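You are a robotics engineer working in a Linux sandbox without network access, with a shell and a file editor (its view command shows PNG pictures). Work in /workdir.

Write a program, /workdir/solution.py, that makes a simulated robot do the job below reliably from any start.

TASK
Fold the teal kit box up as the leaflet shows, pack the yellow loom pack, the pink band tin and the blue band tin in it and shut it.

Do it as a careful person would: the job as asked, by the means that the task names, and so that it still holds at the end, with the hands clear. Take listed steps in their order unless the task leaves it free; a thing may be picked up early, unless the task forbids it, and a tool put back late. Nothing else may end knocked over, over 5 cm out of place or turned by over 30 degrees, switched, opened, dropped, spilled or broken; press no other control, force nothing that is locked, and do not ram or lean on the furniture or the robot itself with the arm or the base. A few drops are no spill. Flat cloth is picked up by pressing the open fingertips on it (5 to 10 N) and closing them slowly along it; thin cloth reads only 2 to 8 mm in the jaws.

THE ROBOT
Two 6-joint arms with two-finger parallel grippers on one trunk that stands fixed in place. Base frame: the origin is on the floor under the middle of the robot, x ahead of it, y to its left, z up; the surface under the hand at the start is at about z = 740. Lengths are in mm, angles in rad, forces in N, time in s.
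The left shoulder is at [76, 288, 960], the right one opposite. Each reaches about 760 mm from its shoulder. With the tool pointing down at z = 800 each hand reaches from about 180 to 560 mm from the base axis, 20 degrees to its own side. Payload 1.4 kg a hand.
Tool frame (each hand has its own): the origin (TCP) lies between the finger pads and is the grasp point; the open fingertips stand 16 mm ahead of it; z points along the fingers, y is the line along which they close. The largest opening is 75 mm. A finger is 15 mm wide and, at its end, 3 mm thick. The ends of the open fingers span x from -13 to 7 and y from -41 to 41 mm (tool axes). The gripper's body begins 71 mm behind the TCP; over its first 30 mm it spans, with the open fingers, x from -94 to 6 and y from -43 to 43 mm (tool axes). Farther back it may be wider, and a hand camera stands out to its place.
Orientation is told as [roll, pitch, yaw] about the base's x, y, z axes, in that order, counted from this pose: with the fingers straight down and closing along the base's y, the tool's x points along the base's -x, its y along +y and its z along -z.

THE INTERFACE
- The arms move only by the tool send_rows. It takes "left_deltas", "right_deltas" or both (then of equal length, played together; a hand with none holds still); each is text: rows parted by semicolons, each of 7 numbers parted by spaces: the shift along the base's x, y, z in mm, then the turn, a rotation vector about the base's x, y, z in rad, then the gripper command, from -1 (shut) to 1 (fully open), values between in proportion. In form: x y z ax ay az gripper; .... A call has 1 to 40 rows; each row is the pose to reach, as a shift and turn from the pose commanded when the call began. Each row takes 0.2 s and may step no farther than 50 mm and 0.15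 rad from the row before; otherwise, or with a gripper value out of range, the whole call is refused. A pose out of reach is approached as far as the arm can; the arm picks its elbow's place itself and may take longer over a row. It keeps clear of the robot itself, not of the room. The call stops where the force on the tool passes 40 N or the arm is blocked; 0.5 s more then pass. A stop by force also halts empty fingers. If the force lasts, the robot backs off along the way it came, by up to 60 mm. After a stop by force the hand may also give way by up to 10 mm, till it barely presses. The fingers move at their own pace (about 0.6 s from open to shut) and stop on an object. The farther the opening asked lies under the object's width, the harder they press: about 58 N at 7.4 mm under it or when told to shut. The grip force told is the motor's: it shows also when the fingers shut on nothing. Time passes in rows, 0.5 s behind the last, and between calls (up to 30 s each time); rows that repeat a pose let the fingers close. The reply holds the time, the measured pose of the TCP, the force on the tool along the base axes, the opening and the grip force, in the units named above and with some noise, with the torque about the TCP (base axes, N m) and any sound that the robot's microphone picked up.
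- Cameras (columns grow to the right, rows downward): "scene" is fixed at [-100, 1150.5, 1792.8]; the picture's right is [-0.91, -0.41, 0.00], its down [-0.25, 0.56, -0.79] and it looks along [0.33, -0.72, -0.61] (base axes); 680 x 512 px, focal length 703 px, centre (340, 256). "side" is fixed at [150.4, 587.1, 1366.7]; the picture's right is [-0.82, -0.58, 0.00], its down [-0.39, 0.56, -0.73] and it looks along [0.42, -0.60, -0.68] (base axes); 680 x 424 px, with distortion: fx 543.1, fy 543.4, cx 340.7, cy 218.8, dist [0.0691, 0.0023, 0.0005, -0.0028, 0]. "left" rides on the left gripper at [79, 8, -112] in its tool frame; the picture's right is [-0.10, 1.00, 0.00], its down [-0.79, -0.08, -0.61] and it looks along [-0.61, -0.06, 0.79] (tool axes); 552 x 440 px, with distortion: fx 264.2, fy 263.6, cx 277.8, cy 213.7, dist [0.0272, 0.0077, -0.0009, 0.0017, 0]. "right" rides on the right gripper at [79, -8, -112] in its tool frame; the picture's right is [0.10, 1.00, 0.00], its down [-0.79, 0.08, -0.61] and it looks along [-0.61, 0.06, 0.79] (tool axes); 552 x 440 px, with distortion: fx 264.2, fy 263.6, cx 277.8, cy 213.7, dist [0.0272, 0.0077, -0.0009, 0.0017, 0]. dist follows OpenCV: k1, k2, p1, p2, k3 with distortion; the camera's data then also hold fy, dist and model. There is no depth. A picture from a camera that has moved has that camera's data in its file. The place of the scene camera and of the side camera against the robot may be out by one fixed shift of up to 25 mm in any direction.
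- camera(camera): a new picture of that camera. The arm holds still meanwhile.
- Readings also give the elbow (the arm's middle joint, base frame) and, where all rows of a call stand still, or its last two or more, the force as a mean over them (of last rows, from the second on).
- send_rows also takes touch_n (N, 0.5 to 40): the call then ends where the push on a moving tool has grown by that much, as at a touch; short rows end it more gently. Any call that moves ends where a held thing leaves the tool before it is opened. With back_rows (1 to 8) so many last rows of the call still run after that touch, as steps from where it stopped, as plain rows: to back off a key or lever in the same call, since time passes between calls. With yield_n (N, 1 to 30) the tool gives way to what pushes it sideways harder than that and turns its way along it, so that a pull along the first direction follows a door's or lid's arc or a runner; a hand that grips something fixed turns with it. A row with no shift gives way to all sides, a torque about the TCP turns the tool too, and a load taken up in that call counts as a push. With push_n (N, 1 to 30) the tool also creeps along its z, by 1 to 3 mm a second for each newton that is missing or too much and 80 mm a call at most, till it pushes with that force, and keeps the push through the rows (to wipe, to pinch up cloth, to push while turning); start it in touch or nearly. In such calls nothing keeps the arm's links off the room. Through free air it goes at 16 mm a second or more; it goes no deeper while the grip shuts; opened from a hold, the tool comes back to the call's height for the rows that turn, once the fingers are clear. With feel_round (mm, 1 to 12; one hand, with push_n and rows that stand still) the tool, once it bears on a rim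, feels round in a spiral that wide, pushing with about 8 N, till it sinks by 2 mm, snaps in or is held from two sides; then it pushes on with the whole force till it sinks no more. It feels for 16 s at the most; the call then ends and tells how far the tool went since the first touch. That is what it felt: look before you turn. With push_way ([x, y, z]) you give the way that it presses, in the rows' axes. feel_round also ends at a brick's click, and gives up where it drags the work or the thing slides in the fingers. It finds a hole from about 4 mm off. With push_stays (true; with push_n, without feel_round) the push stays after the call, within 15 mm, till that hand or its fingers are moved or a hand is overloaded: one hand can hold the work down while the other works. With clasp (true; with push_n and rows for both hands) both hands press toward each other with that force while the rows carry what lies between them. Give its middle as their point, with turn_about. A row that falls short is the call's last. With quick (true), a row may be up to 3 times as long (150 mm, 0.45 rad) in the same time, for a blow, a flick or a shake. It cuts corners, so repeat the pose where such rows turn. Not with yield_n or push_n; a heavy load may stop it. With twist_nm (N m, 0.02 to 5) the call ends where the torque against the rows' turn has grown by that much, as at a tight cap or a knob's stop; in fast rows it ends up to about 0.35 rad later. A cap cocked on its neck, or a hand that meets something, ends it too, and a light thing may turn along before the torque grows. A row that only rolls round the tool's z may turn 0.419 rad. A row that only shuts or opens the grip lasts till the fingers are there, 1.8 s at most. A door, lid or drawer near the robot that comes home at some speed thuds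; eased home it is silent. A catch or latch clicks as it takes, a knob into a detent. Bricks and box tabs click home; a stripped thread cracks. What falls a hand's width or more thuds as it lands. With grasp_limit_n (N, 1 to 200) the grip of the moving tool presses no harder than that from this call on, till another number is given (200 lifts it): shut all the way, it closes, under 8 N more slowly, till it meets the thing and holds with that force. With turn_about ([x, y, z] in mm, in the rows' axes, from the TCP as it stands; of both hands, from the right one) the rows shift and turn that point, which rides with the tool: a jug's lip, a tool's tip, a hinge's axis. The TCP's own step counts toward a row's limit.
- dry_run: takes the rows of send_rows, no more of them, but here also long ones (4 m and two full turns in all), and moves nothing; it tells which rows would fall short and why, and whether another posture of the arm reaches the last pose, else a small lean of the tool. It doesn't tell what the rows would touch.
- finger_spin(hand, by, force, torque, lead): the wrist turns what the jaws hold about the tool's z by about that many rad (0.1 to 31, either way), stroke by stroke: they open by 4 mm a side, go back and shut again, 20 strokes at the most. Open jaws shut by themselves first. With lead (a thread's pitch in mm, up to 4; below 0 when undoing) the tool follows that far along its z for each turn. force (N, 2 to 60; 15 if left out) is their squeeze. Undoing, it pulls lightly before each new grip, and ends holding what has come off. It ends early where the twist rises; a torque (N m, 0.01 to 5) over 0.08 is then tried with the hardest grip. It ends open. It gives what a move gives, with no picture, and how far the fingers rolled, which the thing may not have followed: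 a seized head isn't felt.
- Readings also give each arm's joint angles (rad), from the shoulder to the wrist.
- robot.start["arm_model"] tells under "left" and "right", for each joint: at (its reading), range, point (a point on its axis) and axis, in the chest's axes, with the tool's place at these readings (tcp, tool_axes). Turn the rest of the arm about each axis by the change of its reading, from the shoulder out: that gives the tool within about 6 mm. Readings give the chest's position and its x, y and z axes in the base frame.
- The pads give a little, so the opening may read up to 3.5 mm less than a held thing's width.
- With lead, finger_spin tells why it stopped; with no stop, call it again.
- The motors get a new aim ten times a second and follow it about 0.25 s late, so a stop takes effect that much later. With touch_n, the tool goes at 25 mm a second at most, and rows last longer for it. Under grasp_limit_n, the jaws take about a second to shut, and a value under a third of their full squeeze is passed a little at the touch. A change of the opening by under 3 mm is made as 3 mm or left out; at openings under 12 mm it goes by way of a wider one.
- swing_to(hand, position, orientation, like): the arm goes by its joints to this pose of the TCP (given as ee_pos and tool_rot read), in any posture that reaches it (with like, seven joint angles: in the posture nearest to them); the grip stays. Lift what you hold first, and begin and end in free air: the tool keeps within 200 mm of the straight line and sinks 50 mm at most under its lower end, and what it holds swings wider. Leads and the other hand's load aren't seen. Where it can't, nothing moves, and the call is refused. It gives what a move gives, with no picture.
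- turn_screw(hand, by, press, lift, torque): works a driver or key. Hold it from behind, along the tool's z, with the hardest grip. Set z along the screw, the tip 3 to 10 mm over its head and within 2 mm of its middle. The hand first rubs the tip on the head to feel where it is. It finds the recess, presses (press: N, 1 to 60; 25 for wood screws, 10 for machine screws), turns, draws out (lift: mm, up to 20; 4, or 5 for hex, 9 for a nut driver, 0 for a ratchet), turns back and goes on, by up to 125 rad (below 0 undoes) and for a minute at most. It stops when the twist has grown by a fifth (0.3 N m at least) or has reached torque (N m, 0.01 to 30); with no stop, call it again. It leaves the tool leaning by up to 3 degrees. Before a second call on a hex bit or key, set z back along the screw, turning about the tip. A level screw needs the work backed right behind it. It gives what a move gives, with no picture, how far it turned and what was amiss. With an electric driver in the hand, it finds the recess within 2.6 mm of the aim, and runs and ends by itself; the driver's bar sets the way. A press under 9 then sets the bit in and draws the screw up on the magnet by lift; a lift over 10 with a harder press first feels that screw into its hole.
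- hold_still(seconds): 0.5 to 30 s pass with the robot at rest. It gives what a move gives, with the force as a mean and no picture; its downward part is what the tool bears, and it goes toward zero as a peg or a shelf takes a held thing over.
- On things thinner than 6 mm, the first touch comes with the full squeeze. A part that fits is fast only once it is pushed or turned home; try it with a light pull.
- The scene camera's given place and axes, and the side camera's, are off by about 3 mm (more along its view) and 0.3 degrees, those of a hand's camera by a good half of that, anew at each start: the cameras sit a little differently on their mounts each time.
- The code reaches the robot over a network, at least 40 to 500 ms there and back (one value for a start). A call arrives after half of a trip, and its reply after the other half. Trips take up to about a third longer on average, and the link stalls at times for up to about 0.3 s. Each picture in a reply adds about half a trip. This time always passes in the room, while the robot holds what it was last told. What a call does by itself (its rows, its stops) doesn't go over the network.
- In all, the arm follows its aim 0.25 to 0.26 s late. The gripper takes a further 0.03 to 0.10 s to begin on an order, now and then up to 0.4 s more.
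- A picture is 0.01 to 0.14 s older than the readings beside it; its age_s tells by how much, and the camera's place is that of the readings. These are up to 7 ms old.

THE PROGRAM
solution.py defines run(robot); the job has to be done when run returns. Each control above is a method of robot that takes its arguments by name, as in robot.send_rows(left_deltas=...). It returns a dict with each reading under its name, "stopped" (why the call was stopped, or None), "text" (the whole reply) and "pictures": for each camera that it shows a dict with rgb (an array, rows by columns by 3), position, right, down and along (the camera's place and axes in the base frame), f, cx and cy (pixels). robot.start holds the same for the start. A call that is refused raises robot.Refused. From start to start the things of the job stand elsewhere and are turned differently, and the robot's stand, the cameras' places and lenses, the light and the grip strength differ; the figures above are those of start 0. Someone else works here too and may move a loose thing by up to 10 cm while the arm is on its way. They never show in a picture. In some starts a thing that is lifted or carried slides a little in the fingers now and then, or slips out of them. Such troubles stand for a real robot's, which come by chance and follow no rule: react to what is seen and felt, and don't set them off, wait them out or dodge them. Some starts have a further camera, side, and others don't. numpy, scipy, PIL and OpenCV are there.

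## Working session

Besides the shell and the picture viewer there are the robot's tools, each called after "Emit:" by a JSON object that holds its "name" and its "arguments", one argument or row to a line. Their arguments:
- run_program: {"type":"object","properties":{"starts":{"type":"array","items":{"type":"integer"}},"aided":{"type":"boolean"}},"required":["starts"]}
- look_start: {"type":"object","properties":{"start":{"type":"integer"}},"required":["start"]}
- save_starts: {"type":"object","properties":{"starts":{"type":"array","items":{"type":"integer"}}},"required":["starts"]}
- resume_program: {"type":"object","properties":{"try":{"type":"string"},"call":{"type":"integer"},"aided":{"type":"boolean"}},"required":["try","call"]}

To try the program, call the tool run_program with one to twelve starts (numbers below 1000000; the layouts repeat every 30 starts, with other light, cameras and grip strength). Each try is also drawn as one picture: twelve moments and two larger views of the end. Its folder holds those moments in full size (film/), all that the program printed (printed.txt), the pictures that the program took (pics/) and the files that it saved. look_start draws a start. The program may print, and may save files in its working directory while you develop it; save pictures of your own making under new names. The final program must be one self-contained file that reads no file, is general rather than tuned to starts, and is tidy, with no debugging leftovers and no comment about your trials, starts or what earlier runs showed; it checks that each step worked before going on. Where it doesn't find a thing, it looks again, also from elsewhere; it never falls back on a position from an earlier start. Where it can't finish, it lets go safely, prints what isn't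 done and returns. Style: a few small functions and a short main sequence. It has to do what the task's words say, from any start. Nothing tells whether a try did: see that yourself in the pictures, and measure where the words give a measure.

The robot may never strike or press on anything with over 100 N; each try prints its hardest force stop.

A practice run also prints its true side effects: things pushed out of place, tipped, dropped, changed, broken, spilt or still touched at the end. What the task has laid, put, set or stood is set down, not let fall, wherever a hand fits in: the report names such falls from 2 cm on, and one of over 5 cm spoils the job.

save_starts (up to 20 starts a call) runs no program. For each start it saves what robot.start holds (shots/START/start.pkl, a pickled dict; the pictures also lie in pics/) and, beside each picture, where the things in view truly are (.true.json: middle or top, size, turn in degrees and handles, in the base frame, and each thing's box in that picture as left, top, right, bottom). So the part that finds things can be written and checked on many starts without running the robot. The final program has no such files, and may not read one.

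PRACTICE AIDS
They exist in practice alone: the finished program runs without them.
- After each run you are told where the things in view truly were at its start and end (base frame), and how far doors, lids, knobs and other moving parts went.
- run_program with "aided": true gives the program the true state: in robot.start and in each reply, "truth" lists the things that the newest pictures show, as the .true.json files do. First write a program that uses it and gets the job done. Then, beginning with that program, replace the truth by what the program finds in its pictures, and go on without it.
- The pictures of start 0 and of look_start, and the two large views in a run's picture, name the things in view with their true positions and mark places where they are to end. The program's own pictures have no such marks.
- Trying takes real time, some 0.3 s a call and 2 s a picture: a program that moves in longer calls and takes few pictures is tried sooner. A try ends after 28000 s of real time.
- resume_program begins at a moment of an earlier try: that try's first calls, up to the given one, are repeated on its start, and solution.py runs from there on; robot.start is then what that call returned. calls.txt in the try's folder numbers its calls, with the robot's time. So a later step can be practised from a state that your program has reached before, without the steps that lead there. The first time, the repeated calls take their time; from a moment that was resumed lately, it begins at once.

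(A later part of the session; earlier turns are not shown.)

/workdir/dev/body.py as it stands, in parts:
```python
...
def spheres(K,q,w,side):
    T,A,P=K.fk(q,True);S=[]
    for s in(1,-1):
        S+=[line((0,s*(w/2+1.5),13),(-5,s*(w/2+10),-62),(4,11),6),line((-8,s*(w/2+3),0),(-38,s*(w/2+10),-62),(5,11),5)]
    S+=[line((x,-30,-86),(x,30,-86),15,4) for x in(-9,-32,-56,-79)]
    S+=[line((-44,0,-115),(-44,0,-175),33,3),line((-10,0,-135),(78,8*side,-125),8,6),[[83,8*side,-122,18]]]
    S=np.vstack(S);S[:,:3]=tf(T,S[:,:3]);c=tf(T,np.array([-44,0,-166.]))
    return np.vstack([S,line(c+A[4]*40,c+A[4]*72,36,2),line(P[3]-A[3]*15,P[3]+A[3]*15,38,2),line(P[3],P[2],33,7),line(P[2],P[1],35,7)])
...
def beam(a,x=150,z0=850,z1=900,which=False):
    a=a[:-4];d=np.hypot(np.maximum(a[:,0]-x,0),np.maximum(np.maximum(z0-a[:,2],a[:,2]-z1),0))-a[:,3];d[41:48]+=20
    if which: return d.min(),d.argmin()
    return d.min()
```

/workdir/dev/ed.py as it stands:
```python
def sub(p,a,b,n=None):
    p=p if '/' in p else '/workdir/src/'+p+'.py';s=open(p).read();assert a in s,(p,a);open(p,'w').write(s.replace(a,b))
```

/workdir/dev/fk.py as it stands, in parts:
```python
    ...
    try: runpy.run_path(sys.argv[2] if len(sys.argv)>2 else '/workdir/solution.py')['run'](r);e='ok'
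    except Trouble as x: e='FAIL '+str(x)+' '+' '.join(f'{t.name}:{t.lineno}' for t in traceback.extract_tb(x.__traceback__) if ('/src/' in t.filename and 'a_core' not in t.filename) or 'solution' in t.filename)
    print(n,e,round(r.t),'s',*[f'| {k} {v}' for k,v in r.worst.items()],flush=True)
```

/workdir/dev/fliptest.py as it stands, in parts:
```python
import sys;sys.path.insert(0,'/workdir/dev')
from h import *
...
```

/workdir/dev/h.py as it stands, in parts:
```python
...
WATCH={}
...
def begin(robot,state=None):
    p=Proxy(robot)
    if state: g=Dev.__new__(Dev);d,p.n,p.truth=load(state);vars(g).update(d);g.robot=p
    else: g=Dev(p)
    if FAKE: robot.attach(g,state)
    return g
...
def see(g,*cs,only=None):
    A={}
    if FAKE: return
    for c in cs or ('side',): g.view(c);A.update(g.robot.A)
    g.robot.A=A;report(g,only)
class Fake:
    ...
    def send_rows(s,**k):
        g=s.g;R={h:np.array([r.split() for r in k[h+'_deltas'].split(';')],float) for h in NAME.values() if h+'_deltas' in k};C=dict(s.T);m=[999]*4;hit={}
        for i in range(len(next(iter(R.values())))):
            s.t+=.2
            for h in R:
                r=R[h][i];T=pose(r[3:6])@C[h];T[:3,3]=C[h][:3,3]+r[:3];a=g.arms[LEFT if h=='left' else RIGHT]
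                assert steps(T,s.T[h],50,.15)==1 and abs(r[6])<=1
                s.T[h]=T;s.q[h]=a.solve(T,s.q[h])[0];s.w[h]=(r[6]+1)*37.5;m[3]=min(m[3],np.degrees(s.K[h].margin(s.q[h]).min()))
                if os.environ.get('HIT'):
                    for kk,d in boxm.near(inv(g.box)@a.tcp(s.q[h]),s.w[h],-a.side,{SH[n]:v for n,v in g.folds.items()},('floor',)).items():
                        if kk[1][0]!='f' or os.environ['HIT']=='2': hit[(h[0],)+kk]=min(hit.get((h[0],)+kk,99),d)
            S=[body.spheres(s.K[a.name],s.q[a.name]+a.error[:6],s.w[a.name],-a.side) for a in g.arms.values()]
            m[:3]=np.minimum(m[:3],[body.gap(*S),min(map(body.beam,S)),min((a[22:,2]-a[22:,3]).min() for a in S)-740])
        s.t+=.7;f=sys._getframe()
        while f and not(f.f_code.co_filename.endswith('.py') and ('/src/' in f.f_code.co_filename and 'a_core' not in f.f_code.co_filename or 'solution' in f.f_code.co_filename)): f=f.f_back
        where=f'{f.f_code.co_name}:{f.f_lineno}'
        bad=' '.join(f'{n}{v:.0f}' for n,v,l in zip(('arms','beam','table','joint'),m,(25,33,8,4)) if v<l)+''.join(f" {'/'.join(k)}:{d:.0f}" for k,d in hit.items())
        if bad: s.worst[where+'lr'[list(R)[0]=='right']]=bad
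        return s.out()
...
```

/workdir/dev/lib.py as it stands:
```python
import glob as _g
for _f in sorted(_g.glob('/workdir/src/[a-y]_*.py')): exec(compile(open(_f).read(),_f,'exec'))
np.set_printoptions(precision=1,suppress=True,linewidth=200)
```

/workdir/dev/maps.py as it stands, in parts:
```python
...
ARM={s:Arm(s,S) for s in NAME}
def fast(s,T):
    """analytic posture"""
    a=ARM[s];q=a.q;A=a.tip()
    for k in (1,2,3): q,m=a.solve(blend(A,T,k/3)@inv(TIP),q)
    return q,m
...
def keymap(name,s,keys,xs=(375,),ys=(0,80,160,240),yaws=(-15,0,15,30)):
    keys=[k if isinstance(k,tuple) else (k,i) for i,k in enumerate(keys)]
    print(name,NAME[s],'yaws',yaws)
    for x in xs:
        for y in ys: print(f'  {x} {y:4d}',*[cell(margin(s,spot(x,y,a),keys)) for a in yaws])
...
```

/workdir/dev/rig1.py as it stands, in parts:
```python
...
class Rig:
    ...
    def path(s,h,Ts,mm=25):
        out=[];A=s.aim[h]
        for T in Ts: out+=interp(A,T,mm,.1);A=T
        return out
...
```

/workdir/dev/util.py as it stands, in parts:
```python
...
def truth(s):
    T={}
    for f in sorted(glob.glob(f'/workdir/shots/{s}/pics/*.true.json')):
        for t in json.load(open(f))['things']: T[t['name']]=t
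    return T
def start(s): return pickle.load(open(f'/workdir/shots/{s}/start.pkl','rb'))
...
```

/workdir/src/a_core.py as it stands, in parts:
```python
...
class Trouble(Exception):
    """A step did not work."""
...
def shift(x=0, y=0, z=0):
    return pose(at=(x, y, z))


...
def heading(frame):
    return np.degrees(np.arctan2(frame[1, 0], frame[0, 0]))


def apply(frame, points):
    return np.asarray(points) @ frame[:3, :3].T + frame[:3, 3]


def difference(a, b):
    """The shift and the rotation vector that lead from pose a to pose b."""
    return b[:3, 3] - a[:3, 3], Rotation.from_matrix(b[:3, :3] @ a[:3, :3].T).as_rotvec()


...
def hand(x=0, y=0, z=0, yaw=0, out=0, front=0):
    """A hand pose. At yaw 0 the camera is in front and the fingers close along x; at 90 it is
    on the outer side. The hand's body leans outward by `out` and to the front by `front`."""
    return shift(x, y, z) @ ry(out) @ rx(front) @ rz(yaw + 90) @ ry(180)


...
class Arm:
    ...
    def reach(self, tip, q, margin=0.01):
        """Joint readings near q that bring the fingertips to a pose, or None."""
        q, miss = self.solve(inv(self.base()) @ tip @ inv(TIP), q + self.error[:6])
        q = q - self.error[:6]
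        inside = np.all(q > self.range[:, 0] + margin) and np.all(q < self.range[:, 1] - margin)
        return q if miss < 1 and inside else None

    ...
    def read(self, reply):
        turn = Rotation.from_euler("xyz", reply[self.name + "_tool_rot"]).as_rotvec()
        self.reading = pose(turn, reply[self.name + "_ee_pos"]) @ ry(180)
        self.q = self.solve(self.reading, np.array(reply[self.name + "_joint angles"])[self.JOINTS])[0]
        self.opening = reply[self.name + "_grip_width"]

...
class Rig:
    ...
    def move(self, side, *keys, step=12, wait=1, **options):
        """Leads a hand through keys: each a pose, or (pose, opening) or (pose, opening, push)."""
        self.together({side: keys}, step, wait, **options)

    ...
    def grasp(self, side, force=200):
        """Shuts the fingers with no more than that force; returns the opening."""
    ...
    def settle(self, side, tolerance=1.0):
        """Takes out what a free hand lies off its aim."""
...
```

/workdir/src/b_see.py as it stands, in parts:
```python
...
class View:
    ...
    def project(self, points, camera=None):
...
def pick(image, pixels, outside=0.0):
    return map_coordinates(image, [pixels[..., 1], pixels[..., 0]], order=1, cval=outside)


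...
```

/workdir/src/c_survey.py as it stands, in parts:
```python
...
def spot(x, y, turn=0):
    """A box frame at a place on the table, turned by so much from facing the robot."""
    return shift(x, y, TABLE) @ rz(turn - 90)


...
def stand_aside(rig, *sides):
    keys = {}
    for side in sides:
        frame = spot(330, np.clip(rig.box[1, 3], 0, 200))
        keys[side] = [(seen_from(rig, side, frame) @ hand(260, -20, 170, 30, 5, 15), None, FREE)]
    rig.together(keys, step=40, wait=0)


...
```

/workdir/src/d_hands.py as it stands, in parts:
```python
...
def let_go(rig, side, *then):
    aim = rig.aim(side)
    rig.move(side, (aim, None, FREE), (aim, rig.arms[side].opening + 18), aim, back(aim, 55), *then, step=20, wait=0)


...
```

View /workdir/pics/a.png

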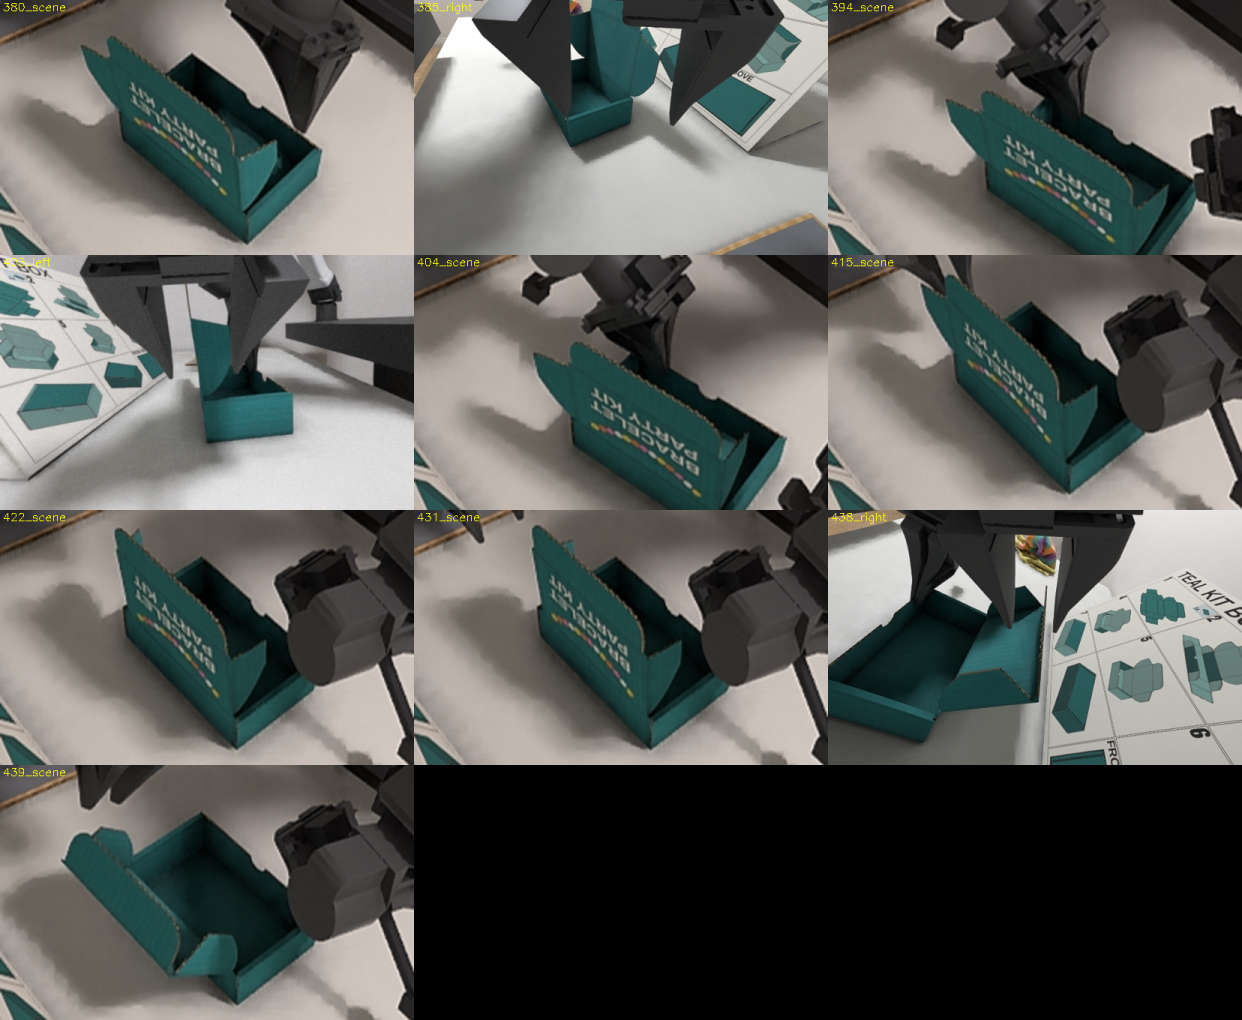

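```bash
cd /workdir; grep -n "def pack" -A32 dev/steps.py | head -80; python3 - <<'E'
import sys;sys.path.insert(0,'dev')
from util import *
for s in range(30):
    T=truth(s);b=T['teal kit box']
    print(s,np.round(b['centre'][:2]),round(b['yaw']+90),*[f"{k[:4]} {np.round(T[k]['centre']).astype(int)}" for k in ('pink band tin','blue band tin','yellow loom pack','party goods board') if k in T],round(T['yellow loom pack']['yaw']) if 'yellow loom pack' in T else None,[k for k in T if not any(w in k for w in('kit box','tin','pack','board'))], 'side' in start(s)['pictures'])
E
```

```text
115:def pack(g,c,yaw,w,G,x,y,turn):
116-    h='right';will(g,'');A=inv(g.B)@sh(c[0],c[1],748)@rz(yaw)@sh(0,0,8)@G;B=sh(x,y,1.5+8)@rz(turn)@G;up=sh(0,0,90)
117-    keys(g,h,[(up@A,w+24,O),sh(0,0,25)@A],30,0);g.settle(h);keys(g,h,[A],8);g.say(h);keys(g,h,[(A,0)],hold=5,grasp_limit_n=10);g.say(h,g.r[h+'_finger_force'])
118-    keys(g,h,[up@A],20,3);print(g.r.get(h+'_mean force'));keys(g,h,[up@B,sh(0,0,45)@B],30);g.settle(h);keys(g,h,[sh(0,0,8)@B,(B,None,[0,0,-2])],8);g.say(h)
119-    keys(g,h,[(B,w+9,O),B,B,up@B],15,0,grasp_limit_n=200);g.off[h]=np.zeros(3);g.see(h)
120-def corner(g,s,th,w,lam=25,x=15,d=24):
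121-    R=rx(lam)@Q(0,0,0,s*90,s*15,0)
122-    c=(Lid(th)@[s*x,1,99.6,1])[:3];t=c-d*rx(max(th,lam))[:3,2]
123-    return (sh(*t)@sh(*(rx(lam)[:3,1]*-w/2))@R,w)
124-def shut(g,s):
125-    h=HN[s];will(g,'l tf');c=lambda *a,**k:corner(g,s,*a,**k)
126-    keys(g,h,[(sh(s*110,0,0)@c(-54,75)[0]@sh(0,0,-85),75,O),c(-54,75)[0]@sh(0,0,-85),c(-54,75)],25,0);g.see(h)
127-    keys(g,h,[c(t,75) for t in range(-40,21,10)],12);g.say(h);g.see('scene')
128-    keys(g,h,[c(t,75) for t in range(30,51,10)],12);g.say(h);g.see('scene')
129-    keys(g,h,[c(55,50),c(57,27)],8);g.say(h);g.see('scene')
130-    keys(g,h,[c(65,27),c(73,29)],8);g.say(h);g.see('scene')
131-    keys(g,h,[c(75,50),c(80,60,d=30),c(85,60,d=30)],8);g.say(h);g.see('scene')
132-    keys(g,h,[(c(90,60,d=30)[0],None,[0,0,-3])],8);g.say(h);g.see('scene')
133-    keys(g,h,[(c(90,60,d=30)[0],None,[0,0,-12])],8);g.say(h);g.see('scene')
134-    keys(g,h,[(g.aim[h],None,O),sh(0,0,30)@g.aim[h],sh(s*120,0,90)@g.aim[h]],15);g.see('scene')
135-def corner(g,s,th,w,lam=25,x=32,d=26,gap=0):
136-    R=rx(lam)@Q(0,0,0,s*90,s*22,0)
137-    c=(Lid(th)@[s*x,1,99.6,1])[:3];t=c-d*rx(max(th,lam))[:3,2]
138-    return (sh(*t)@sh(*(rx(lam)[:3,1]*(gap-w/2)))@R,w)
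139-def shut(g,s):
140-    h=HN[s];will(g,'l tf');c=lambda *a,**k:corner(g,s,*a,**k);A=c(-44,75,d=15,gap=14)[0]
141-    keys(g,h,[(sh(s*70,0,0)@A@sh(0,0,-85),75,O),A@sh(0,0,-85),A],25,0);g.see(h)
142-    keys(g,h,[c(t,75,d=12) for t in range(-40,1,10)],12);g.say(h);g.see('scene')
143-    letgo(g,HN[-s],Q(-s*200,-30,130,-s*60,-s*20,-10));g.see('scene')
144-    keys(g,h,[c(t,75,d=12+t*.55) for t in range(5,26,5)],12);g.say(h);g.see('scene')
145-    keys(g,h,[c(t,75) for t in range(30,51,10)],12);g.say(h);g.see('scene')
146-    keys(g,h,[c(55,50),c(57,27)],8);g.say(h);g.see('scene')
147-    keys(g,h,[c(65,27),c(73,29)],8);g.say(h);g.see('scene')
0 [397.  58.] 21 pink [ 371 -130  759] blue [ 401 -199  759] yell [ 430 -267  759] part [ 401 -198  745] -157 [] True
1 [444. 160.] -19 pink [ 419 -190  757] blue [ 494 -198  757] yell [ 568 -207  758] part [ 494 -198  744] -97 [] True
2 [277. 108.] -16 pink [ 356 -231  757] blue [ 430 -243  757] yell [ 504 -254  758] part [ 430 -243  744] -99 [] True
3 [405.  -4.] 19 pink [ 431 -260  757] blue [ 466 -326  757] yell [ 502 -392  758] part [ 466 -326  744] -152 [] True
4 [405.  92.] 30 pink [ 515 -137  759] blue [ 496 -210  758] yell [ 477 -282  759] part [ 496 -210  745] 165 [] True
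5 [448. 177.] 11 pink [ 577 -261  757] blue [ 602 -191  757] yell [ 628 -120  758] part [ 602 -191  744] -20 [] True
6 [297.  91.] -10 pink [ 305 -287  758] blue [ 277 -218  759] yell [ 249 -148  760] 22 [] True
7 [294. 234.] -7 pink [ 373 -166  757] blue [ 424 -221  757] yell [ 476 -275  758] -136 [] True
8 [395. 168.] 19 pink [ 421 -220  757] blue [ 486 -258  757] yell [ 550 -297  758] -121 [] True
9 [286. 107.] 15 pink [ 316 -181  757] blue [ 304 -256  757] yell [ 292 -330  758] part [ 304 -256  744] 171 [] True
10 [277. 181.] -3 pink [ 325 -169  757] blue [ 391 -205  757] yell [ 457 -241  758] part [ 391 -205  744] -119 [] True
11 [436. 145.] 12 pink [ 467 -229  758] blue [ 447 -157  759] yell [426 -85 760] part [ 447 -157  745] 16 [] True
12 [381.  54.] 4 pink [ 373 -325  758] blue [ 393 -253  759] yell [ 412 -181  760] part [ 393 -253  745] -15 [] True
13 [280. 148.] -16 pink [ 333 -166  757] blue [ 402 -194  757] yell [ 472 -222  758] part [ 402 -194  744] -112 [] True
14 [350. 238.] -31 pink [362 -90 757] blue [ 404 -152  757] yell [ 446 -214  758] -146 [] True
15 [307.  38.] -16 pink [ 352 -385  757] blue [ 367 -311  757] yell [ 382 -238  758] part [ 367 -311  744] -12 [] True
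16 [335.  74.] 34 pink [ 370 -347  757] blue [ 328 -285  757] yell [ 287 -222  758] part [ 328 -285  744] 34 [] True
17 [348. 111.] 17 pink [ 526 -254  757] blue [ 451 -247  757] yell [ 376 -240  758] 85 [] True
18 [318. 115.] -17 pink [ 291 -236  757] blue [ 355 -275  757] yell [ 420 -313  758] part [ 355 -275  744] -121 [] True
19 [334.  22.] -25 pink [ 467 -295  757] blue [ 431 -361  757] yell [ 396 -427  758] part [ 431 -361  744] 152 [] True
20 [298. 108.] 34 pink [ 294 -234  757] blue [ 362 -202  757] yell [ 430 -170  758] part [ 362 -202  744] -65 [] True
21 [343. 281.] -11 pink [ 338 -153  757] blue [387 -96 757] yell [436 -40 758] -41 [] True
22 [286. 155.] 11 pink [ 432 -181  757] blue [ 409 -253  757] yell [ 386 -324  758] part [ 409 -253  744] 162 [] True
23 [385. 123.] -20 pink [ 404 -224  757] blue [ 477 -208  757] yell [ 550 -191  758] -77 [] True
24 [396. 155.] 17 pink [ 358 -114  757] blue [ 374 -187  757] yell [ 390 -260  758] part [ 374 -187  744] -168 [] True
25 [395. 170.] -33 pink [ 492 -206  757] blue [ 438 -258  757] yell [ 384 -311  758] 134 [] True
26 [309. 174.] -23 pink [ 383 -238  757] blue [ 366 -165  757] yell [350 -91 758] part [ 366 -165  744] 12 [] True
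27 [404. 126.] -2 pink [414 -88 759] blue [ 393 -160  759] yell [ 371 -232  758] part [ 393 -160  745] 163 [] True
28 [345.  31.] 34 pink [ 509 -238  757] blue [ 436 -258  757] yell [ 364 -278  758] 105 [] True
29 [345.  20.] -9 pink [ 300 -395  757] blue [ 353 -343  757] yell [ 407 -291  758] part [ 353 -343  744] -46 [] True
```

```bash
cd /workdir; cat > src/h_goods.py <<'E'


# ---------------------------------------------------------------- the goods

# For each thing: its hue, the least saturation, its length and width, and the height of its colour.
GOODS = {"yellow loom pack": (52, 0.5, 70, 34, 12), "pink band tin": (338, 0.22, 42, 42, 17),
         "blue band tin": (220, 0.3, 42, 42, 17)}
# Where each goes in the box, and how the hand holds it there.
SLOTS = dict(zip(GOODS, (hand(0, 2, CARD, 0, 0, 20), hand(-46, 0, CARD, 90, 25), hand(46, 0, CARD, 90, 9))))
BOARD = 8.0
CORNER = np.array([150.0, -580.0])


def top_view(view, height):
    """Hue, saturation and brightness at a height over the table, a pixel a mm; the table is white."""
    grey = view.rgb[::4, ::4].reshape(-1, 3) + 1
    grey = grey[(grey.min(1) > 0.7 * grey.max(1)) & (grey.mean(1) > np.median(grey))]
    x, y = np.mgrid[:600, :850] + CORNER[:, None, None]
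    pixels = view.project(np.dstack([x, y, np.full_like(x, TABLE + height)])).astype(np.float32)
    flat = cv2.remap(view.rgb / np.median(grey, 0), pixels, None, cv2.INTER_LINEAR)
    return cv2.cvtColor(cv2.GaussianBlur(flat, (0, 0), 1), cv2.COLOR_RGB2HSV)


def find_thing(view, name, support=BOARD):
    """The pose of a thing's underside, y along its length, if the picture shows it whole."""
    hue, saturation, length, width, height = GOODS[name]
    hsv = top_view(view, support + height)
    off = np.abs((hsv[..., 0] - hue + 180) % 360 - 180)
    mask = (off < (11 if length > width else 20)) & (hsv[..., 1] > saturation) & (hsv[..., 2] > 0.12)
    _, share, _, peak = cv2.minMaxLoc(cv2.GaussianBlur(np.float32(mask), (0, 0), 14))
    points = np.argwhere(cv2.morphologyEx(np.uint8(mask), cv2.MORPH_OPEN, np.ones((2, 2))))
    points = points[norm(points - peak[::-1], axis=1) < length / 2 + 22]
    if share < 0.15 or len(points) < 100:
        return None
    middle, sides, turn = cv2.minAreaRect(np.float32(points))
    if not (length - 7 < max(sides) < length + 26 and width - 7 < min(sides) < width + 26):
        return None
    ring = middle + (length / 2 + 14) * np.array([(cos(angle), sin(angle)) for angle in range(0, 360, 10)])
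    if support and np.median(pick(hsv[..., 2], ring[:, ::-1])) > 0.55:
        return find_thing(view, name, 0)
    return shift(*(CORNER + middle - 0.5), TABLE + support) @ rz(turn + 90 * (sides[0] > sides[1]))


def find_goods(rig, *names):
    """Looks over the right of the table, from one place after another, till all of these are seen."""
    found = {}
    for x, y, yaw, out, front in ((330, -250, 0, 0, 25), (400, -330, 90, 20, 10), (470, -250, 20, 0, 25),
                                  (330, -340, 0, 0, 10), (330, -150, 20, 0, 10), (420, -180, 90, 20, 10)):
        rig.move(RIGHT, (inv(rig.box) @ spot(x, y) @ hand(0, 0, 150, yaw, out, front), 75, FREE), step=35, wait=2)
        view = rig.view(RIGHT)
        seen = {name: find_thing(view, name) for name in names if name not in found}
        found.update({name: place for name, place in seen.items() if place is not None})
        if len(found) == len(names):
            return found
    raise Trouble("not found: the " + " and the ".join(name for name in names if name not in found))


def grip_on(rig, name, place):
    """The hand's pose on a thing: leaning as it will in the box, in the easiest posture."""
    arm, (_, _, length, width, _) = rig.arms[RIGHT], GOODS[name]
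    easy = arm.reach(spot(380, -200, -25) @ hand(z=40, front=15), arm.q)
    for more in (0, 8, 16):
        held = SLOTS[name] @ ry(more)
        held[:3, 3] = 0, 0, 5
        grips = [place @ rz(turn) @ held for turn in range(0, 360, 180 if length > width else 15)]
        postures = [(arm.reach(grip, easy, 0.1), grip) for grip in grips if arm.reach(shift(z=65) @ grip, easy, 0.1) is not None]
        options = [(norm(q - easy), grip) for q, grip in postures if q is not None]
        if options:
            return inv(rig.box) @ min(options, key=lambda option: option[0])[1]
    raise Trouble(f"the {name} is out of reach")


def take(rig, name, place):
    """Goes over a thing, looks again from there till it is where it was thought to be, and grips it gently."""
    width = GOODS[name][3]
    for _ in range(4):
        grip = grip_on(rig, name, place)
        rig.move(RIGHT, (shift(z=60) @ grip, width + 28, FREE), step=30, wait=2)
        expected, place = place, find_thing(rig.view(RIGHT), name)
        if place is None:
            place = find_goods(rig, name)[name]
        elif norm(difference(place, expected)[0]) < 15:
            break
    else:
        raise Trouble(f"the {name} is not seen clearly")
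    grip = grip_on(rig, name, place)
    rig.move(RIGHT, shift(z=24) @ grip)
    rig.settle(RIGHT)
    rig.move(RIGHT, grip, step=8)
    if not width - 7 < rig.grasp(RIGHT, 10) < width + 4:
        raise Trouble(f"the {name} is not between the fingers")


def put(rig, name):
    slot = shift(z=4) @ SLOTS[name]
    rig.move(RIGHT, shift(z=58) @ rig.aim(RIGHT), step=12, wait=0)
    rig.move(RIGHT, shift(z=66) @ slot, step=20, wait=0)
    rig.move(RIGHT, shift(z=28) @ slot, step=10)
    rig.settle(RIGHT)
    rig.move(RIGHT, shift(z=6) @ slot, (slot, None, (0, 0, -2)), step=6)
    rig.move(RIGHT, (slot, rig.arms[RIGHT].opening + 14, FREE), slot, slot, shift(z=80) @ slot, step=15, wait=0, grasp_limit_n=200)
E
cat > /tmp/t.py <<'E'
import os,sys;os.environ['FAKE']='1';sys.path.insert(0,'/workdir/dev')
from h import *
import lib
for n in range(30):
    r=Fake(n);g=begin(r);T=util.truth(n)
    g.box=spot(385,np.clip(max(T[k]['centre'][1] for k in GOODS)+180,50,140));g.folds={n:90 for n in PANELS};g.folds.update(floor=0,lid=-44,tuck=70)
    P={k:shift(*T[k]['centre'][:2],748)@rz(T[k]['yaw']+90) for k in GOODS}
    lib.find_thing=lambda v,k:P[k]
    lib.Rig.grasp=lambda g,s,f:(g.move(s,(g.aim(s),36)),36)[1]
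    try:
        stand_aside(g,LEFT,RIGHT);find_goods(g,*GOODS)
        o=[]
        for k in GOODS:
            take(g,k,P[k]);A=g.box@g.aim(RIGHT);o.append((round(heading(A)),round(np.degrees(np.arccos(-A[2,2])))));put(g,k)
        e='ok'
    except Trouble as x: e='FAIL '+str(x)+' '+' '.join(f'{t.name}:{t.lineno}' for t in traceback.extract_tb(x.__traceback__) if ('/src/' in t.filename and 'a_core' not in t.filename))
    print(n,e,round(r.t),o,*[f'| {k} {v}' for k,v in r.worst.items()],flush=True)
E
sed -i "s/or 'solution' in f.f_code.co_filename)): f=f.f_back/or 'solution' in f.f_code.co_filename or '\/tmp\/' in f.f_code.co_filename)): f=f.f_back/" dev/h.py
python3 - <<'E'
import sys;sys.path.insert(0,'dev')
from util import *
print(truth(2)['yellow loom pack'])
E
time HIT=1 python3 /tmp/t.py
```

```text
{'name': 'yellow loom pack', 'centre': [504.0, -254.0, 758.0], 'size': [70.0, 34.0, 20.0], 'yaw': -99.0, 'tilt': 0, 'foot_top_z': [748.0, 768.0], 'box': [341, 127, 355, 134]}Traceback (most recent call last):
  File "/tmp/t.py", line 11, in <module>
    stand_aside(g,LEFT,RIGHT);find_goods(g,*GOODS)
    ~~~~~~~~~~~^^^^^^^^^^^^^^
  File "/workdir/src/c_survey.py", line 21, in stand_aside
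    rig.together(keys, step=40, wait=0)
    ~~~~~~~~~~~~^^^^^^^^^^^^^^^^^^^^^^^
  File "/workdir/dev/h.py", line 36, in together
    save(g);Rig.together(g,*a,**k);save(g)
            ~~~~~~~~~~~~^^^^^^^^^^
  File "/workdir/src/a_core.py", line 249, in together
    self.send(arms, rows[first:first + 40], options)
    ~~~~~~~~~^^^^^^^^^^^^^^^^^^^^^^^^^^^^^^^^^^^^^^^
  File "/workdir/src/a_core.py", line 282, in send
    reply = self.robot.send_rows(**deltas, **options)
  File "/workdir/dev/h.py", line 18, in f
    r=getattr(s.r,k)(**a)
  File "/workdir/dev/h.py", line 96, in send_rows
    for kk,d in boxm.near(inv(g.box)@a.tcp(s.q[h]),s.w[h],-a.side,{SH[n]:v for n,v in g.folds.items()},('floor',)).items():
                                                                   ~~^^^
KeyError: 'floor'

real	0m0.879s
user	0m0.883s
sys	0m0.101s
```

```bash
cd /workdir; sed -i 's/g.folds={n:90 for n in PANELS};g.folds.update(floor=0,/g.folds={n:90 for n in SH};g.folds.update(/' /tmp/t.py; time HIT=1 python3 /tmp/t.py
```

```text
0 ok 67 [(-157, 20), (158, 25), (158, 9)]
1 ok 70 [(-97, 20), (158, 25), (143, 9)]
2 ok 72 [(81, 20), (141, 25), (141, 9)]
3 ok 72 [(-152, 20), (148, 25), (133, 9)]
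4 ok 68 [(165, 20), (165, 25), (150, 9)]
5 FAIL the yellow loom pack is out of reach take:77 grip_on:70 4 []
6 ok 68 [(-158, 20), (127, 25), (157, 9)] | take:78r beam16 | take:87r beam31 | take:89r beam31 | <lambda>:9r beam31 | put:96r beam31 | put:97r beam14
7 ok 68 [(-136, 20), (164, 25), (149, 9)]
8 ok 71 [(-121, 20), (149, 25), (149, 9)]
9 ok 69 [(171, 20), (156, 25), (141, 9)] | take:78r beam24 | take:87r beam19 | take:89r beam19 | <lambda>:9r beam19 | put:96r beam19 | put:97r beam27
10 ok 69 [(-119, 20), (151, 25), (151, 9)]
11 ok 68 [(-164, 20), (151, 25), (151, 9)]
12 ok 69 [(165, 20), (120, 25), (150, 9)]
13 ok 68 [(-112, 20), (158, 25), (158, 9)]
14 ok 67 [(-146, 20), (169, 25), (154, 9)]
15 ok 72 [(168, 20), (108, 25), (138, 9)]
16 ok 71 [(-146, 20), (124, 25), (139, 9)] | take:87r beam31 | take:89r beam21 | <lambda>:9r beam21 | put:96r beam25
17 ok 71 [(85, 20), (145, 25), (145, 9)]
18 ok 72 [(-121, 20), (149, 25), (134, 9)] | take:78r beam24 | take:87r beam24 | take:89r beam12 | <lambda>:9r beam12 | put:96r beam18 | put:97r beam23
19 ok 73 [(152, 20), (137, 25), (122, 9)]
20 ok 68 [(115, 20), (145, 25), (160, 9)] | take:78r beam32 | take:87r beam30 | take:89r beam17 | <lambda>:9r beam17 | put:96r beam22 | put:97r beam29
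21 FAIL the right hand cannot reach far enough put:97 33 [(139, 20), (154, 25)]
22 ok 68 [(162, 20), (162, 25), (147, 9)]
23 ok 70 [(103, 20), (148, 25), (148, 9)]
24 ok 66 [(-168, 20), (162, 25), (162, 9)]
25 ok 70 [(134, 20), (149, 25), (149, 9)]
26 ok 66 [(-168, 20), (147, 25), (162, 9)]
27 ok 66 [(163, 20), (178, 25), (163, 9)]
28 ok 70 [(105, 20), (150, 25), (150, 9)]
29 ok 73 [(134, 20), (104, 25), (134, 9)]
real	1m2.506s
user	1m1.107s
sys	0m0.584s
```

```bash
cd /workdir; cat dev/body.py; cat dev/boxm.py | sed -n 20,47p; cat > /tmp/t2.py <<'E'
import sys;sys.path.insert(0,'/workdir/dev')
from maps import *
for m in (8,-8): print(m,np.degrees(np.arccos(-(SLOTS['pink band tin']@ry(m))[2,2])),np.degrees(np.arccos(-(SLOTS['yellow loom pack']@ry(m))[2,2])))
for k,S_ in SLOTS.items(): keymap(k,RIGHT,[shift(z=70)@S_,shift(z=30)@S_,S_,shift(z=84)@S_],xs=(360,385),ys=(50,100,140),yaws=(-10,0,10,20))
E
python3 /tmp/t2.py
```

```text
import numpy as np,cv2
from kin import *
from util import proj,camT
from scipy.spatial import ConvexHull
def boxp(x,y,z): return np.array([[a,b,c] for a in x for b in y for c in z],float)
def cyl(a,b,r,n=10):
    a,b=np.array(a,float),np.array(b,float);d=(b-a)/np.linalg.norm(b-a);u=np.cross(d,[.3,.5,.8]);u/=np.linalg.norm(u);v=np.cross(d,u)
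    c=r*(np.cos(t:=np.arange(n)*2*np.pi/n)[:,None]*u+np.sin(t)[:,None]*v);return np.vstack([a+c,b+c])
def hand(w,side):
    out={}
    for s in(1,-1):
        F=np.vstack([boxp((-5,6),(0,3),(16,)),boxp((-45,6),(0,22),(-60,)),boxp((-45,6),(0,22),(-71,))]);F[:,1]=(F[:,1]+w/2)*s;out['f%d'%s]=F
    out['palm']=boxp((-94,6),(-43,43),(-71,-101))
    out['motor']=cyl((-44,0,-100),(-44,0,-150),33)
    out['rod']=cyl((-15,0,-112),(80,8*side,-116),7)
    out['cam']=boxp((68,96),(8*side-12,8*side+12),(-128,-104))
    return out
def draw(im,p,C,parts,col):
    for V in parts:
        uv=proj(p,C,V).astype(np.float32);cv2.polylines(im,[(cv2.convexHull(uv)*16).astype(np.int32)],True,col,1,cv2.LINE_AA,4)
def tf(T,V): return V@T[:3,:3].T+T[:3,3]
def line(a,b,r,n): return np.c_[np.linspace(a,b,n),np.linspace(*(r if np.ndim(r) else (r,r)),n)]
def spheres(K,q,w,side):
    T,A,P=K.fk(q,True);S=[]
    for s in(1,-1):
        S+=[line((0,s*(w/2+1.5),13),(-5,s*(w/2+10),-62),(4,11),6),line((-8,s*(w/2+3),0),(-38,s*(w/2+10),-62),(5,11),5)]
    S+=[line((x,-30,-86),(x,30,-86),15,4) for x in(-9,-32,-56,-79)]
    S+=[line((-44,0,-115),(-44,0,-175),33,3),line((-10,0,-135),(78,8*side,-125),8,6),[[83,8*side,-122,18]]]
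    S=np.vstack(S);S[:,:3]=tf(T,S[:,:3]);c=tf(T,np.array([-44,0,-166.]))
    return np.vstack([S,line(c+A[4]*40,c+A[4]*72,36,2),line(P[3]-A[3]*15,P[3]+A[3]*15,38,2),line(P[3],P[2],33,7),line(P[2],P[1],35,7)])
def gap(a,b): return (np.linalg.norm(a[:,None,:3]-b[None,:,:3],axis=2)-a[:,3:]-b[:,3]).min()
def beam(a,x=150,z0=850,z1=900,which=False):
    a=a[:-4];d=np.hypot(np.maximum(a[:,0]-x,0),np.maximum(np.maximum(z0-a[:,2],a[:,2]-z1),0))-a[:,3];d[41:48]+=20
    if which: return d.min(),d.argmin()
    return d.min()
    T={}
    for k,(p,h,n,_) in PAN.items():
        if p is None: T[k]=mk(np.eye(3),[0,0,.75]);continue
        R=rv(np.array([n[1],-n[0],0])*np.radians(A.get(k,0)));h=np.array([*h,0]);T[k]=T[p]@mk(R,h-R@h)
    return T
def _pts(o):
    o=np.array(o,float);E=[np.linspace(a,b,int(np.linalg.norm(b-a)/2.5)+2) for a,b in zip(o,np.roll(o,-1,0))]
    G=np.stack(np.meshgrid(*[np.arange(a+1,b,3) for a,b in zip(o.min(0),o.max(0))]),-1).reshape(-1,2)
    G=np.array([g for g in G if cv2.pointPolygonTest(o.astype(np.float32),tuple(g),False)>0]).reshape(-1,2);P=np.vstack(E+[G]);return np.c_[P,np.zeros(len(P)),np.ones(len(P))]
PTS={k:_pts(v[3]) for k,v in PAN.items()}
import body
_H={}
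def hulls(w,side):
    k=(round(w),side)
    if k not in _H:
        p=body.hand(max(k[0],0),side);p['wrist']=body.cyl((-44,0,-150),(-44,0,-200),38);_H[k]={n:ConvexHull(v).equations for n,v in p.items()}
    return _H[k]
def near(T,w,side,A,skip=(),lim=4):
    """T: TCP in the box frame"""
    out={};F=frames(A);Ti=inv(T)
    for k,P in PTS.items():
        if k in skip: continue
        Q=P@(Ti@F[k]).T
        if np.linalg.norm(Q[:,:3]-[0,0,-80],axis=1).min()>170: continue
        for n,E in hulls(w,side).items():
            d=(Q@E.T).max(1).min()-.75
            if d<lim: out[(k,n)]=d
    return out
8 16.99999999999999 11.999999999999988
-8 32.99999999999999 27.999999999999996
yellow loom pack right yaws (-10, 0, 10, 20)
  360   50   38(4:3  )       42(4:3  )       46(4:3  )       49(4:3  )    
  360  100   28(4:3  )       33(4:3  )       37(4:3  )       41(4:3  )    
  360  140   14(4:3  )       22(4:3  )       27(4:3  )       32(4:3  )    
  385   50   36(4:3  )       40(4:3  )       44(4:3  )       47(4:3  )    
  385  100   25(4:3  )       30(4:3  )       35(4:3  )       38(4:3  )    
  385  140  -99(x:0  )       11(4:3  )       21(4:3  )       27(4:3  )    
pink band tin right yaws (-10, 0, 10, 20)
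  360   50   51(4:3  )       48(4:3  )       45(4:3  )       40(4:3  )    
  360  100   44(4:3  )       41(4:3  )       38(4:3  )       33(4:3  )    
  360  140   34(4:3  )       31(4:3  )       26(4:3  )       21(4:3  )    
  385   50   47(4:3  )       44(4:3  )       41(4:3  )       36(4:3  )    
  385  100   39(4:3  )       36(4:3  )       32(4:3  )       27(4:3  )    
  385  140  -99(x:3  )      -99(x:0  )      -99(x:0  )      -99(x:0  )    
blue band tin right yaws (-10, 0, 10, 20)
  360   50   38(4:3  )       36(4:3  )       34(4:3  )       31(4:3  )    
  360  100   32(4:3  )       30(4:3  )       27(4:3  )       25(4:3  )    
  360  140   24(4:3  )       22(4:3  )       19(4:3  )       15(4:3  )    
  385   50   35(4:3  )       33(4:3  )       30(4:3  )       28(4:3  )    
  385  100   28(4:3  )       26(4:3  )       23(4:3  )       19(4:3  )    
  385  140   18(4:3  )       14(4:3  )        9(4:3  )      -99(x:3  )    
```

```bash
cd /workdir; python3 - <<'E'
import sys;sys.path.insert(0,'dev')
from ed import sub
import re
p='src/h_goods.py';s=open(p).read()
a=s.index('# Where each goes');b=s.index('BOARD = ')
s=s[:a]+'''# For each thing: its x in the box, the hand's yaw there, and the least and most that it may lean there.
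SLOTS = dict(zip(GOODS, ((0, 0, 5, 33), (-46, 90, 22, 32), (46, 90, 4, 12))))
'''+s[b:]
a=s.index('def grip_on');b=s.index('def take')
s=s[:a]+'''def grip_on(rig, name, place):
    """The hand's pose on a thing: leaning as it will in the box, with the camera clear of the trunk."""
    arm, (length, width) = rig.arms[RIGHT], GOODS[name][2:4]
    easy = arm.reach(spot(380, -200, -25) @ hand(z=40, front=15), arm.q)
    for lean in sorted(range(-20, 46, 5), key=lambda lean: abs(lean - np.mean(SLOTS[name][2:]))):
        grips = [place @ rz(turn) @ hand(z=5, front=lean) for turn in range(0, 360, 180 if length > width else 15)]
        grips = [grip for grip in grips if apply(grip, (83, -8, -138))[0] > 200]
        postures = [(arm.reach(shift(z=62) @ grip, easy, 0.1), arm.reach(grip, easy, 0.1), grip) for grip in grips]
        options = [(norm(q - easy), grip) for above, q, grip in postures if above is not None and q is not None]
        if options:
            return inv(rig.box) @ min(options, key=lambda option: option[0])[1]
    raise Trouble(f"the {name} is out of reach")


'''+s[b:]
s=s.replace("    slot = shift(z=4) @ SLOTS[name]\n","""    x, yaw, least, most = SLOTS[name]
    lean = np.clip(-np.degrees(np.arcsin(rig.aim(RIGHT)[2, 0])), least, most)
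    slot = shift(x) @ rz(yaw) @ hand(z=CARD + 4, front=lean)
""")
open(p,'w').write(s)
sub('dev/h.py',"if bad: s.worst[where+'lr'[list(R)[0]=='right']]=bad","k_=where+'lr'[list(R)[0]=='right']\n        if bad and bad not in s.worst.get(k_,''): s.worst[k_]=(s.worst.get(k_,'')+' '+bad).strip()")
sub('/tmp/t.py',"spot(385,np.clip(max(T[k]['centre'][1] for k in GOODS)+180,50,140))","spot(375,np.clip(max(T[k]['centre'][1] for k in GOODS)+175,50,125))")
E
time HIT=2 python3 /tmp/t.py
```

```text
0 ok 67 [(-157, 20), (158, 25), (158, 10)]
1 ok 69 [(-97, 20), (158, 25), (158, 10)] | put:98r r/rlw/f1:-5 r/rlw/f-1:-3  r/rlw/f-1:1 | take:77r r/rlw/f-1:-7 r/rlw/f1:-1
2 ok 72 [(81, 20), (141, 25), (141, 10)] | put:98r r/rlw/f1:-6 | take:77r r/rlw/f-1:-1
3 ok 72 [(-152, 20), (148, 25), (133, 10)] | take:77r r/rlw/f-1:-6
4 ok 68 [(165, 20), (165, 25), (150, 10)] | take:77r r/l/f1:1 r/tf/f1:-2 r/rlw/f1:-8  r/rlw/f-1:-7 r/rlw/f1:-3 | put:98r r/rlw/f1:-9 r/l/f1:-2 r/l/f-1:-2 r/rlw/f-1:-9  r/rlw/f-1:2
5 ok 68 [(160, 30), (160, 25), (175, 20)] | put:98r r/l/f1:-8 r/tf/f1:-11 r/tf/palm:-11 r/rlw/f1:1 r/rlw/palm:4 r/l/f-1:-2 r/rlw/f-1:-8  r/rlw/f1:-7 r/l/f1:3 r/l/f-1:-3 r/rlw/f-1:-10  r/rlw/f1:2 r/rlw/f-1:-8 | take:77r r/rlw/f1:-2  r/l/f-1:-5 r/tf/f-1:-11 r/rlw/f-1:-7 r/l/f1:-3 r/rlw/f1:-8 r/tf/f1:1
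6 ok 71 [(-158, 15), (127, 25), (127, 10)] | take:88r beam31 | <lambda>:9r beam31
7 ok 68 [(-136, 20), (164, 25), (149, 10)] | take:77r r/rlw/f-1:2
8 ok 71 [(-121, 20), (149, 25), (149, 10)] | put:98r r/rlw/f1:-3  r/rlw/f-1:3 | take:77r r/rlw/f-1:-6/tmp/t.py:14: RuntimeWarning: invalid value encountered in arccos
  take(g,k,P[k]);A=g.box@g.aim(RIGHT);o.append((round(heading(A)),round(np.degrees(np.arccos(-A[2,2])))));put(g,k)
Traceback (most recent call last):
  File "/tmp/t.py", line 14, in <module>
    take(g,k,P[k]);A=g.box@g.aim(RIGHT);o.append((round(heading(A)),round(np.degrees(np.arccos(-A[2,2])))));put(g,k)
                                                                    ~~~~~^^^^^^^^^^^^^^^^^^^^^^^^^^^^^^^^
ValueError: cannot convert float NaN to integer

real	0m26.811s
user	0m26.066s
sys	0m0.380s
```

```bash
cd /workdir; python3 - <<'E'
import sys;sys.path.insert(0,'dev')
from ed import sub
p='src/h_goods.py';s=open(p).read()
a=s.index('def put')
s=s[:a]+'''def put(rig, name):
    """Carries the held thing in front of the lid's wing into the box and sets it down."""
    x, yaw, least, most = SLOTS[name]
    lean = np.clip(-np.degrees(np.arcsin(rig.aim(RIGHT)[2, 0])), least, most)
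    slot = shift(x) @ rz(yaw) @ hand(z=CARD + 4, front=lean)
    over, beside = shift(0, -8, 64) @ slot, shift(185 - x, -12, 60) @ slot
    rig.move(RIGHT, shift(z=45) @ rig.aim(RIGHT), wait=0)
    rig.move(RIGHT, beside, over, step=20, wait=0)
    rig.move(RIGHT, shift(z=40) @ slot, shift(z=26) @ slot, step=10)
    rig.settle(RIGHT)
    rig.move(RIGHT, shift(z=6) @ slot, (slot, None, (0, 0, -2)), step=6)
    rig.move(RIGHT, (slot, rig.arms[RIGHT].opening + 14, FREE), slot, slot, shift(z=40) @ slot, over, beside,
             step=20, wait=0, grasp_limit_n=200)
'''
open(p,'w').write(s)
sub('/tmp/t.py',"np.arccos(-A[2,2])","np.arcsin(-A[2,0])")
E
time HIT=2 python3 /tmp/t.py
```

```text
0 ok 75 [(-157, 20), (158, 25), (158, 10)]
1 ok 79 [(-97, 20), (158, 25), (158, 10)]
2 ok 82 [(81, 20), (141, 25), (141, 10)]
3 ok 80 [(-152, 20), (148, 25), (133, 10)]
4 ok 77 [(165, 20), (165, 25), (150, 10)]
5 ok 78 [(160, 30), (160, 25), (175, 20)]
6 ok 80 [(-158, -15), (127, 25), (127, 10)] | take:88r beam31 | <lambda>:9r beam31
7 ok 77 [(-136, 20), (164, 25), (149, 10)]
8 ok 80 [(-121, 20), (149, 25), (149, 10)]
9 ok 79 [(171, 0), (141, 25), (141, 10)]
10 ok 78 [(-119, 20), (151, 25), (151, 10)]
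11 ok 76 [(-164, 20), (151, 25), (151, 10)]
12 ok 78 [(165, 20), (120, 25), (150, 10)]
13 ok 78 [(-112, 20), (158, 25), (158, 10)]
14 ok 76 [(-146, 20), (169, 25), (154, 10)]
15 ok 81 [(168, 20), (108, 25), (138, 10)]
16 ok 79 [(-146, 10), (124, 25), (139, 10)]
17 ok 81 [(85, 20), (145, 25), (145, 10)]
18 ok 82 [(-121, 20), (119, 25), (134, 10)] | take:88r beam31 | <lambda>:9r beam31
19 ok 82 [(152, 20), (137, 25), (122, 10)]
20 ok 80 [(115, 20), (130, 25), (160, 10)] | take:88r beam25 | <lambda>:9r beam25 | put:99r beam31 | put:100r beam32
21 ok 76 [(139, 20), (154, 25), (169, 10)]
22 ok 77 [(162, 20), (162, 25), (147, 10)]
23 ok 80 [(103, 20), (148, 25), (148, 10)]
24 ok 74 [(-168, 20), (162, 25), (162, 10)]
25 ok 78 [(134, 20), (149, 25), (149, 10)]
26 ok 75 [(-168, 20), (147, 25), (162, 10)]
27 ok 74 [(163, 20), (178, 25), (163, 10)]
28 ok 80 [(105, 20), (150, 25), (150, 10)]
29 ok 83 [(134, 20), (104, 25), (134, 10)]
real	1m14.437s
user	1m13.449s
sys	0m0.586s
```

```bash
cd /workdir; cat > /tmp/t2.py <<'E'
import sys;sys.path.insert(0,'/workdir/dev')
from maps import *
a=ARM[RIGHT]
for P,hd,l in (((294,-234),130,25),((294,-234),115,25),((294,-234),100,25),((294,-234),145,15),((291,-236),119,25),((249,-148),-158,-15)):
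    G=shift(*P,748)@rz(hd+90)@hand(z=5,front=l);q,m=fast(RIGHT,G);S_=body.spheres(K[RIGHT],q,40,-1);d,i=body.beam(S_,which=True);print(P,hd,l,round(d),i,S_[i],apply(G,(83,-8,-138)),np.degrees(q))
E
python3 /tmp/t2.py
cat > solution.py <<'E'
import sys;sys.path.insert(0,'/workdir/dev')
from h import *
WATCH.update(take='',put='')
def run(robot):
    g=begin(robot,(97,390,2))
    let_go(g,LEFT);stand_aside(g,LEFT)
    g.move(RIGHT,hand(185,-10,130,60,15,10),step=30,wait=0)
    P=find_goods(g,*GOODS)
    for k in GOODS:
        print(k,P[k][:3,3],round(heading(P[k])))
        take(g,k,P[k]);put(g,k);see(g,'side')
    g.move(RIGHT,(hand(0,10,120,0,0,5),75),step=30,wait=2);see(g,RIGHT)
    g.move(RIGHT,(hand(-60,0,110,90,15,5),75),step=30,wait=2);see(g,RIGHT)
E

```

```text
(294, -234) 130 25 25 49 [ 204.9 -234.9  927.5   36. ] [ 202.  -136.8  843. ] [ 24.3  12.6 146.5  13.7 114.   72.7]
(294, -234) 115 25 36 49 [ 212.7 -230.3  936.3   36. ] [ 230.3 -116.3  843. ] [ 24.6  15.5 142.   22.3 115.   89.6]
(294, -234) 100 25 49 49 [ 222.2 -226.9  944.8   36. ] [ 262.9 -103.9  843. ] [ 24.3  18.6 137.6  30.4 114.2 105.7]
(294, -234) 145 15 41 49 [ 222.  -251.6  928.4   36. ] [ 194.5 -174.1  864.8] [ 16.7  13.  144.7  12.9 101.7  50.7]
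(291, -236) 119 25 31 49 [ 207.3 -233.3  933.9   36. ] [ 219.3 -123.1  843. ] [ 24.4  14.1 144.1  19.7 114.9  85. ]
(249, -148) -158 -15 63 47 [ 210.6 -172.   907.8   18. ] [ 210.8 -172.1  907.8] [ 34.3  36.1 114.5  44.1  86.8  11.9]
```

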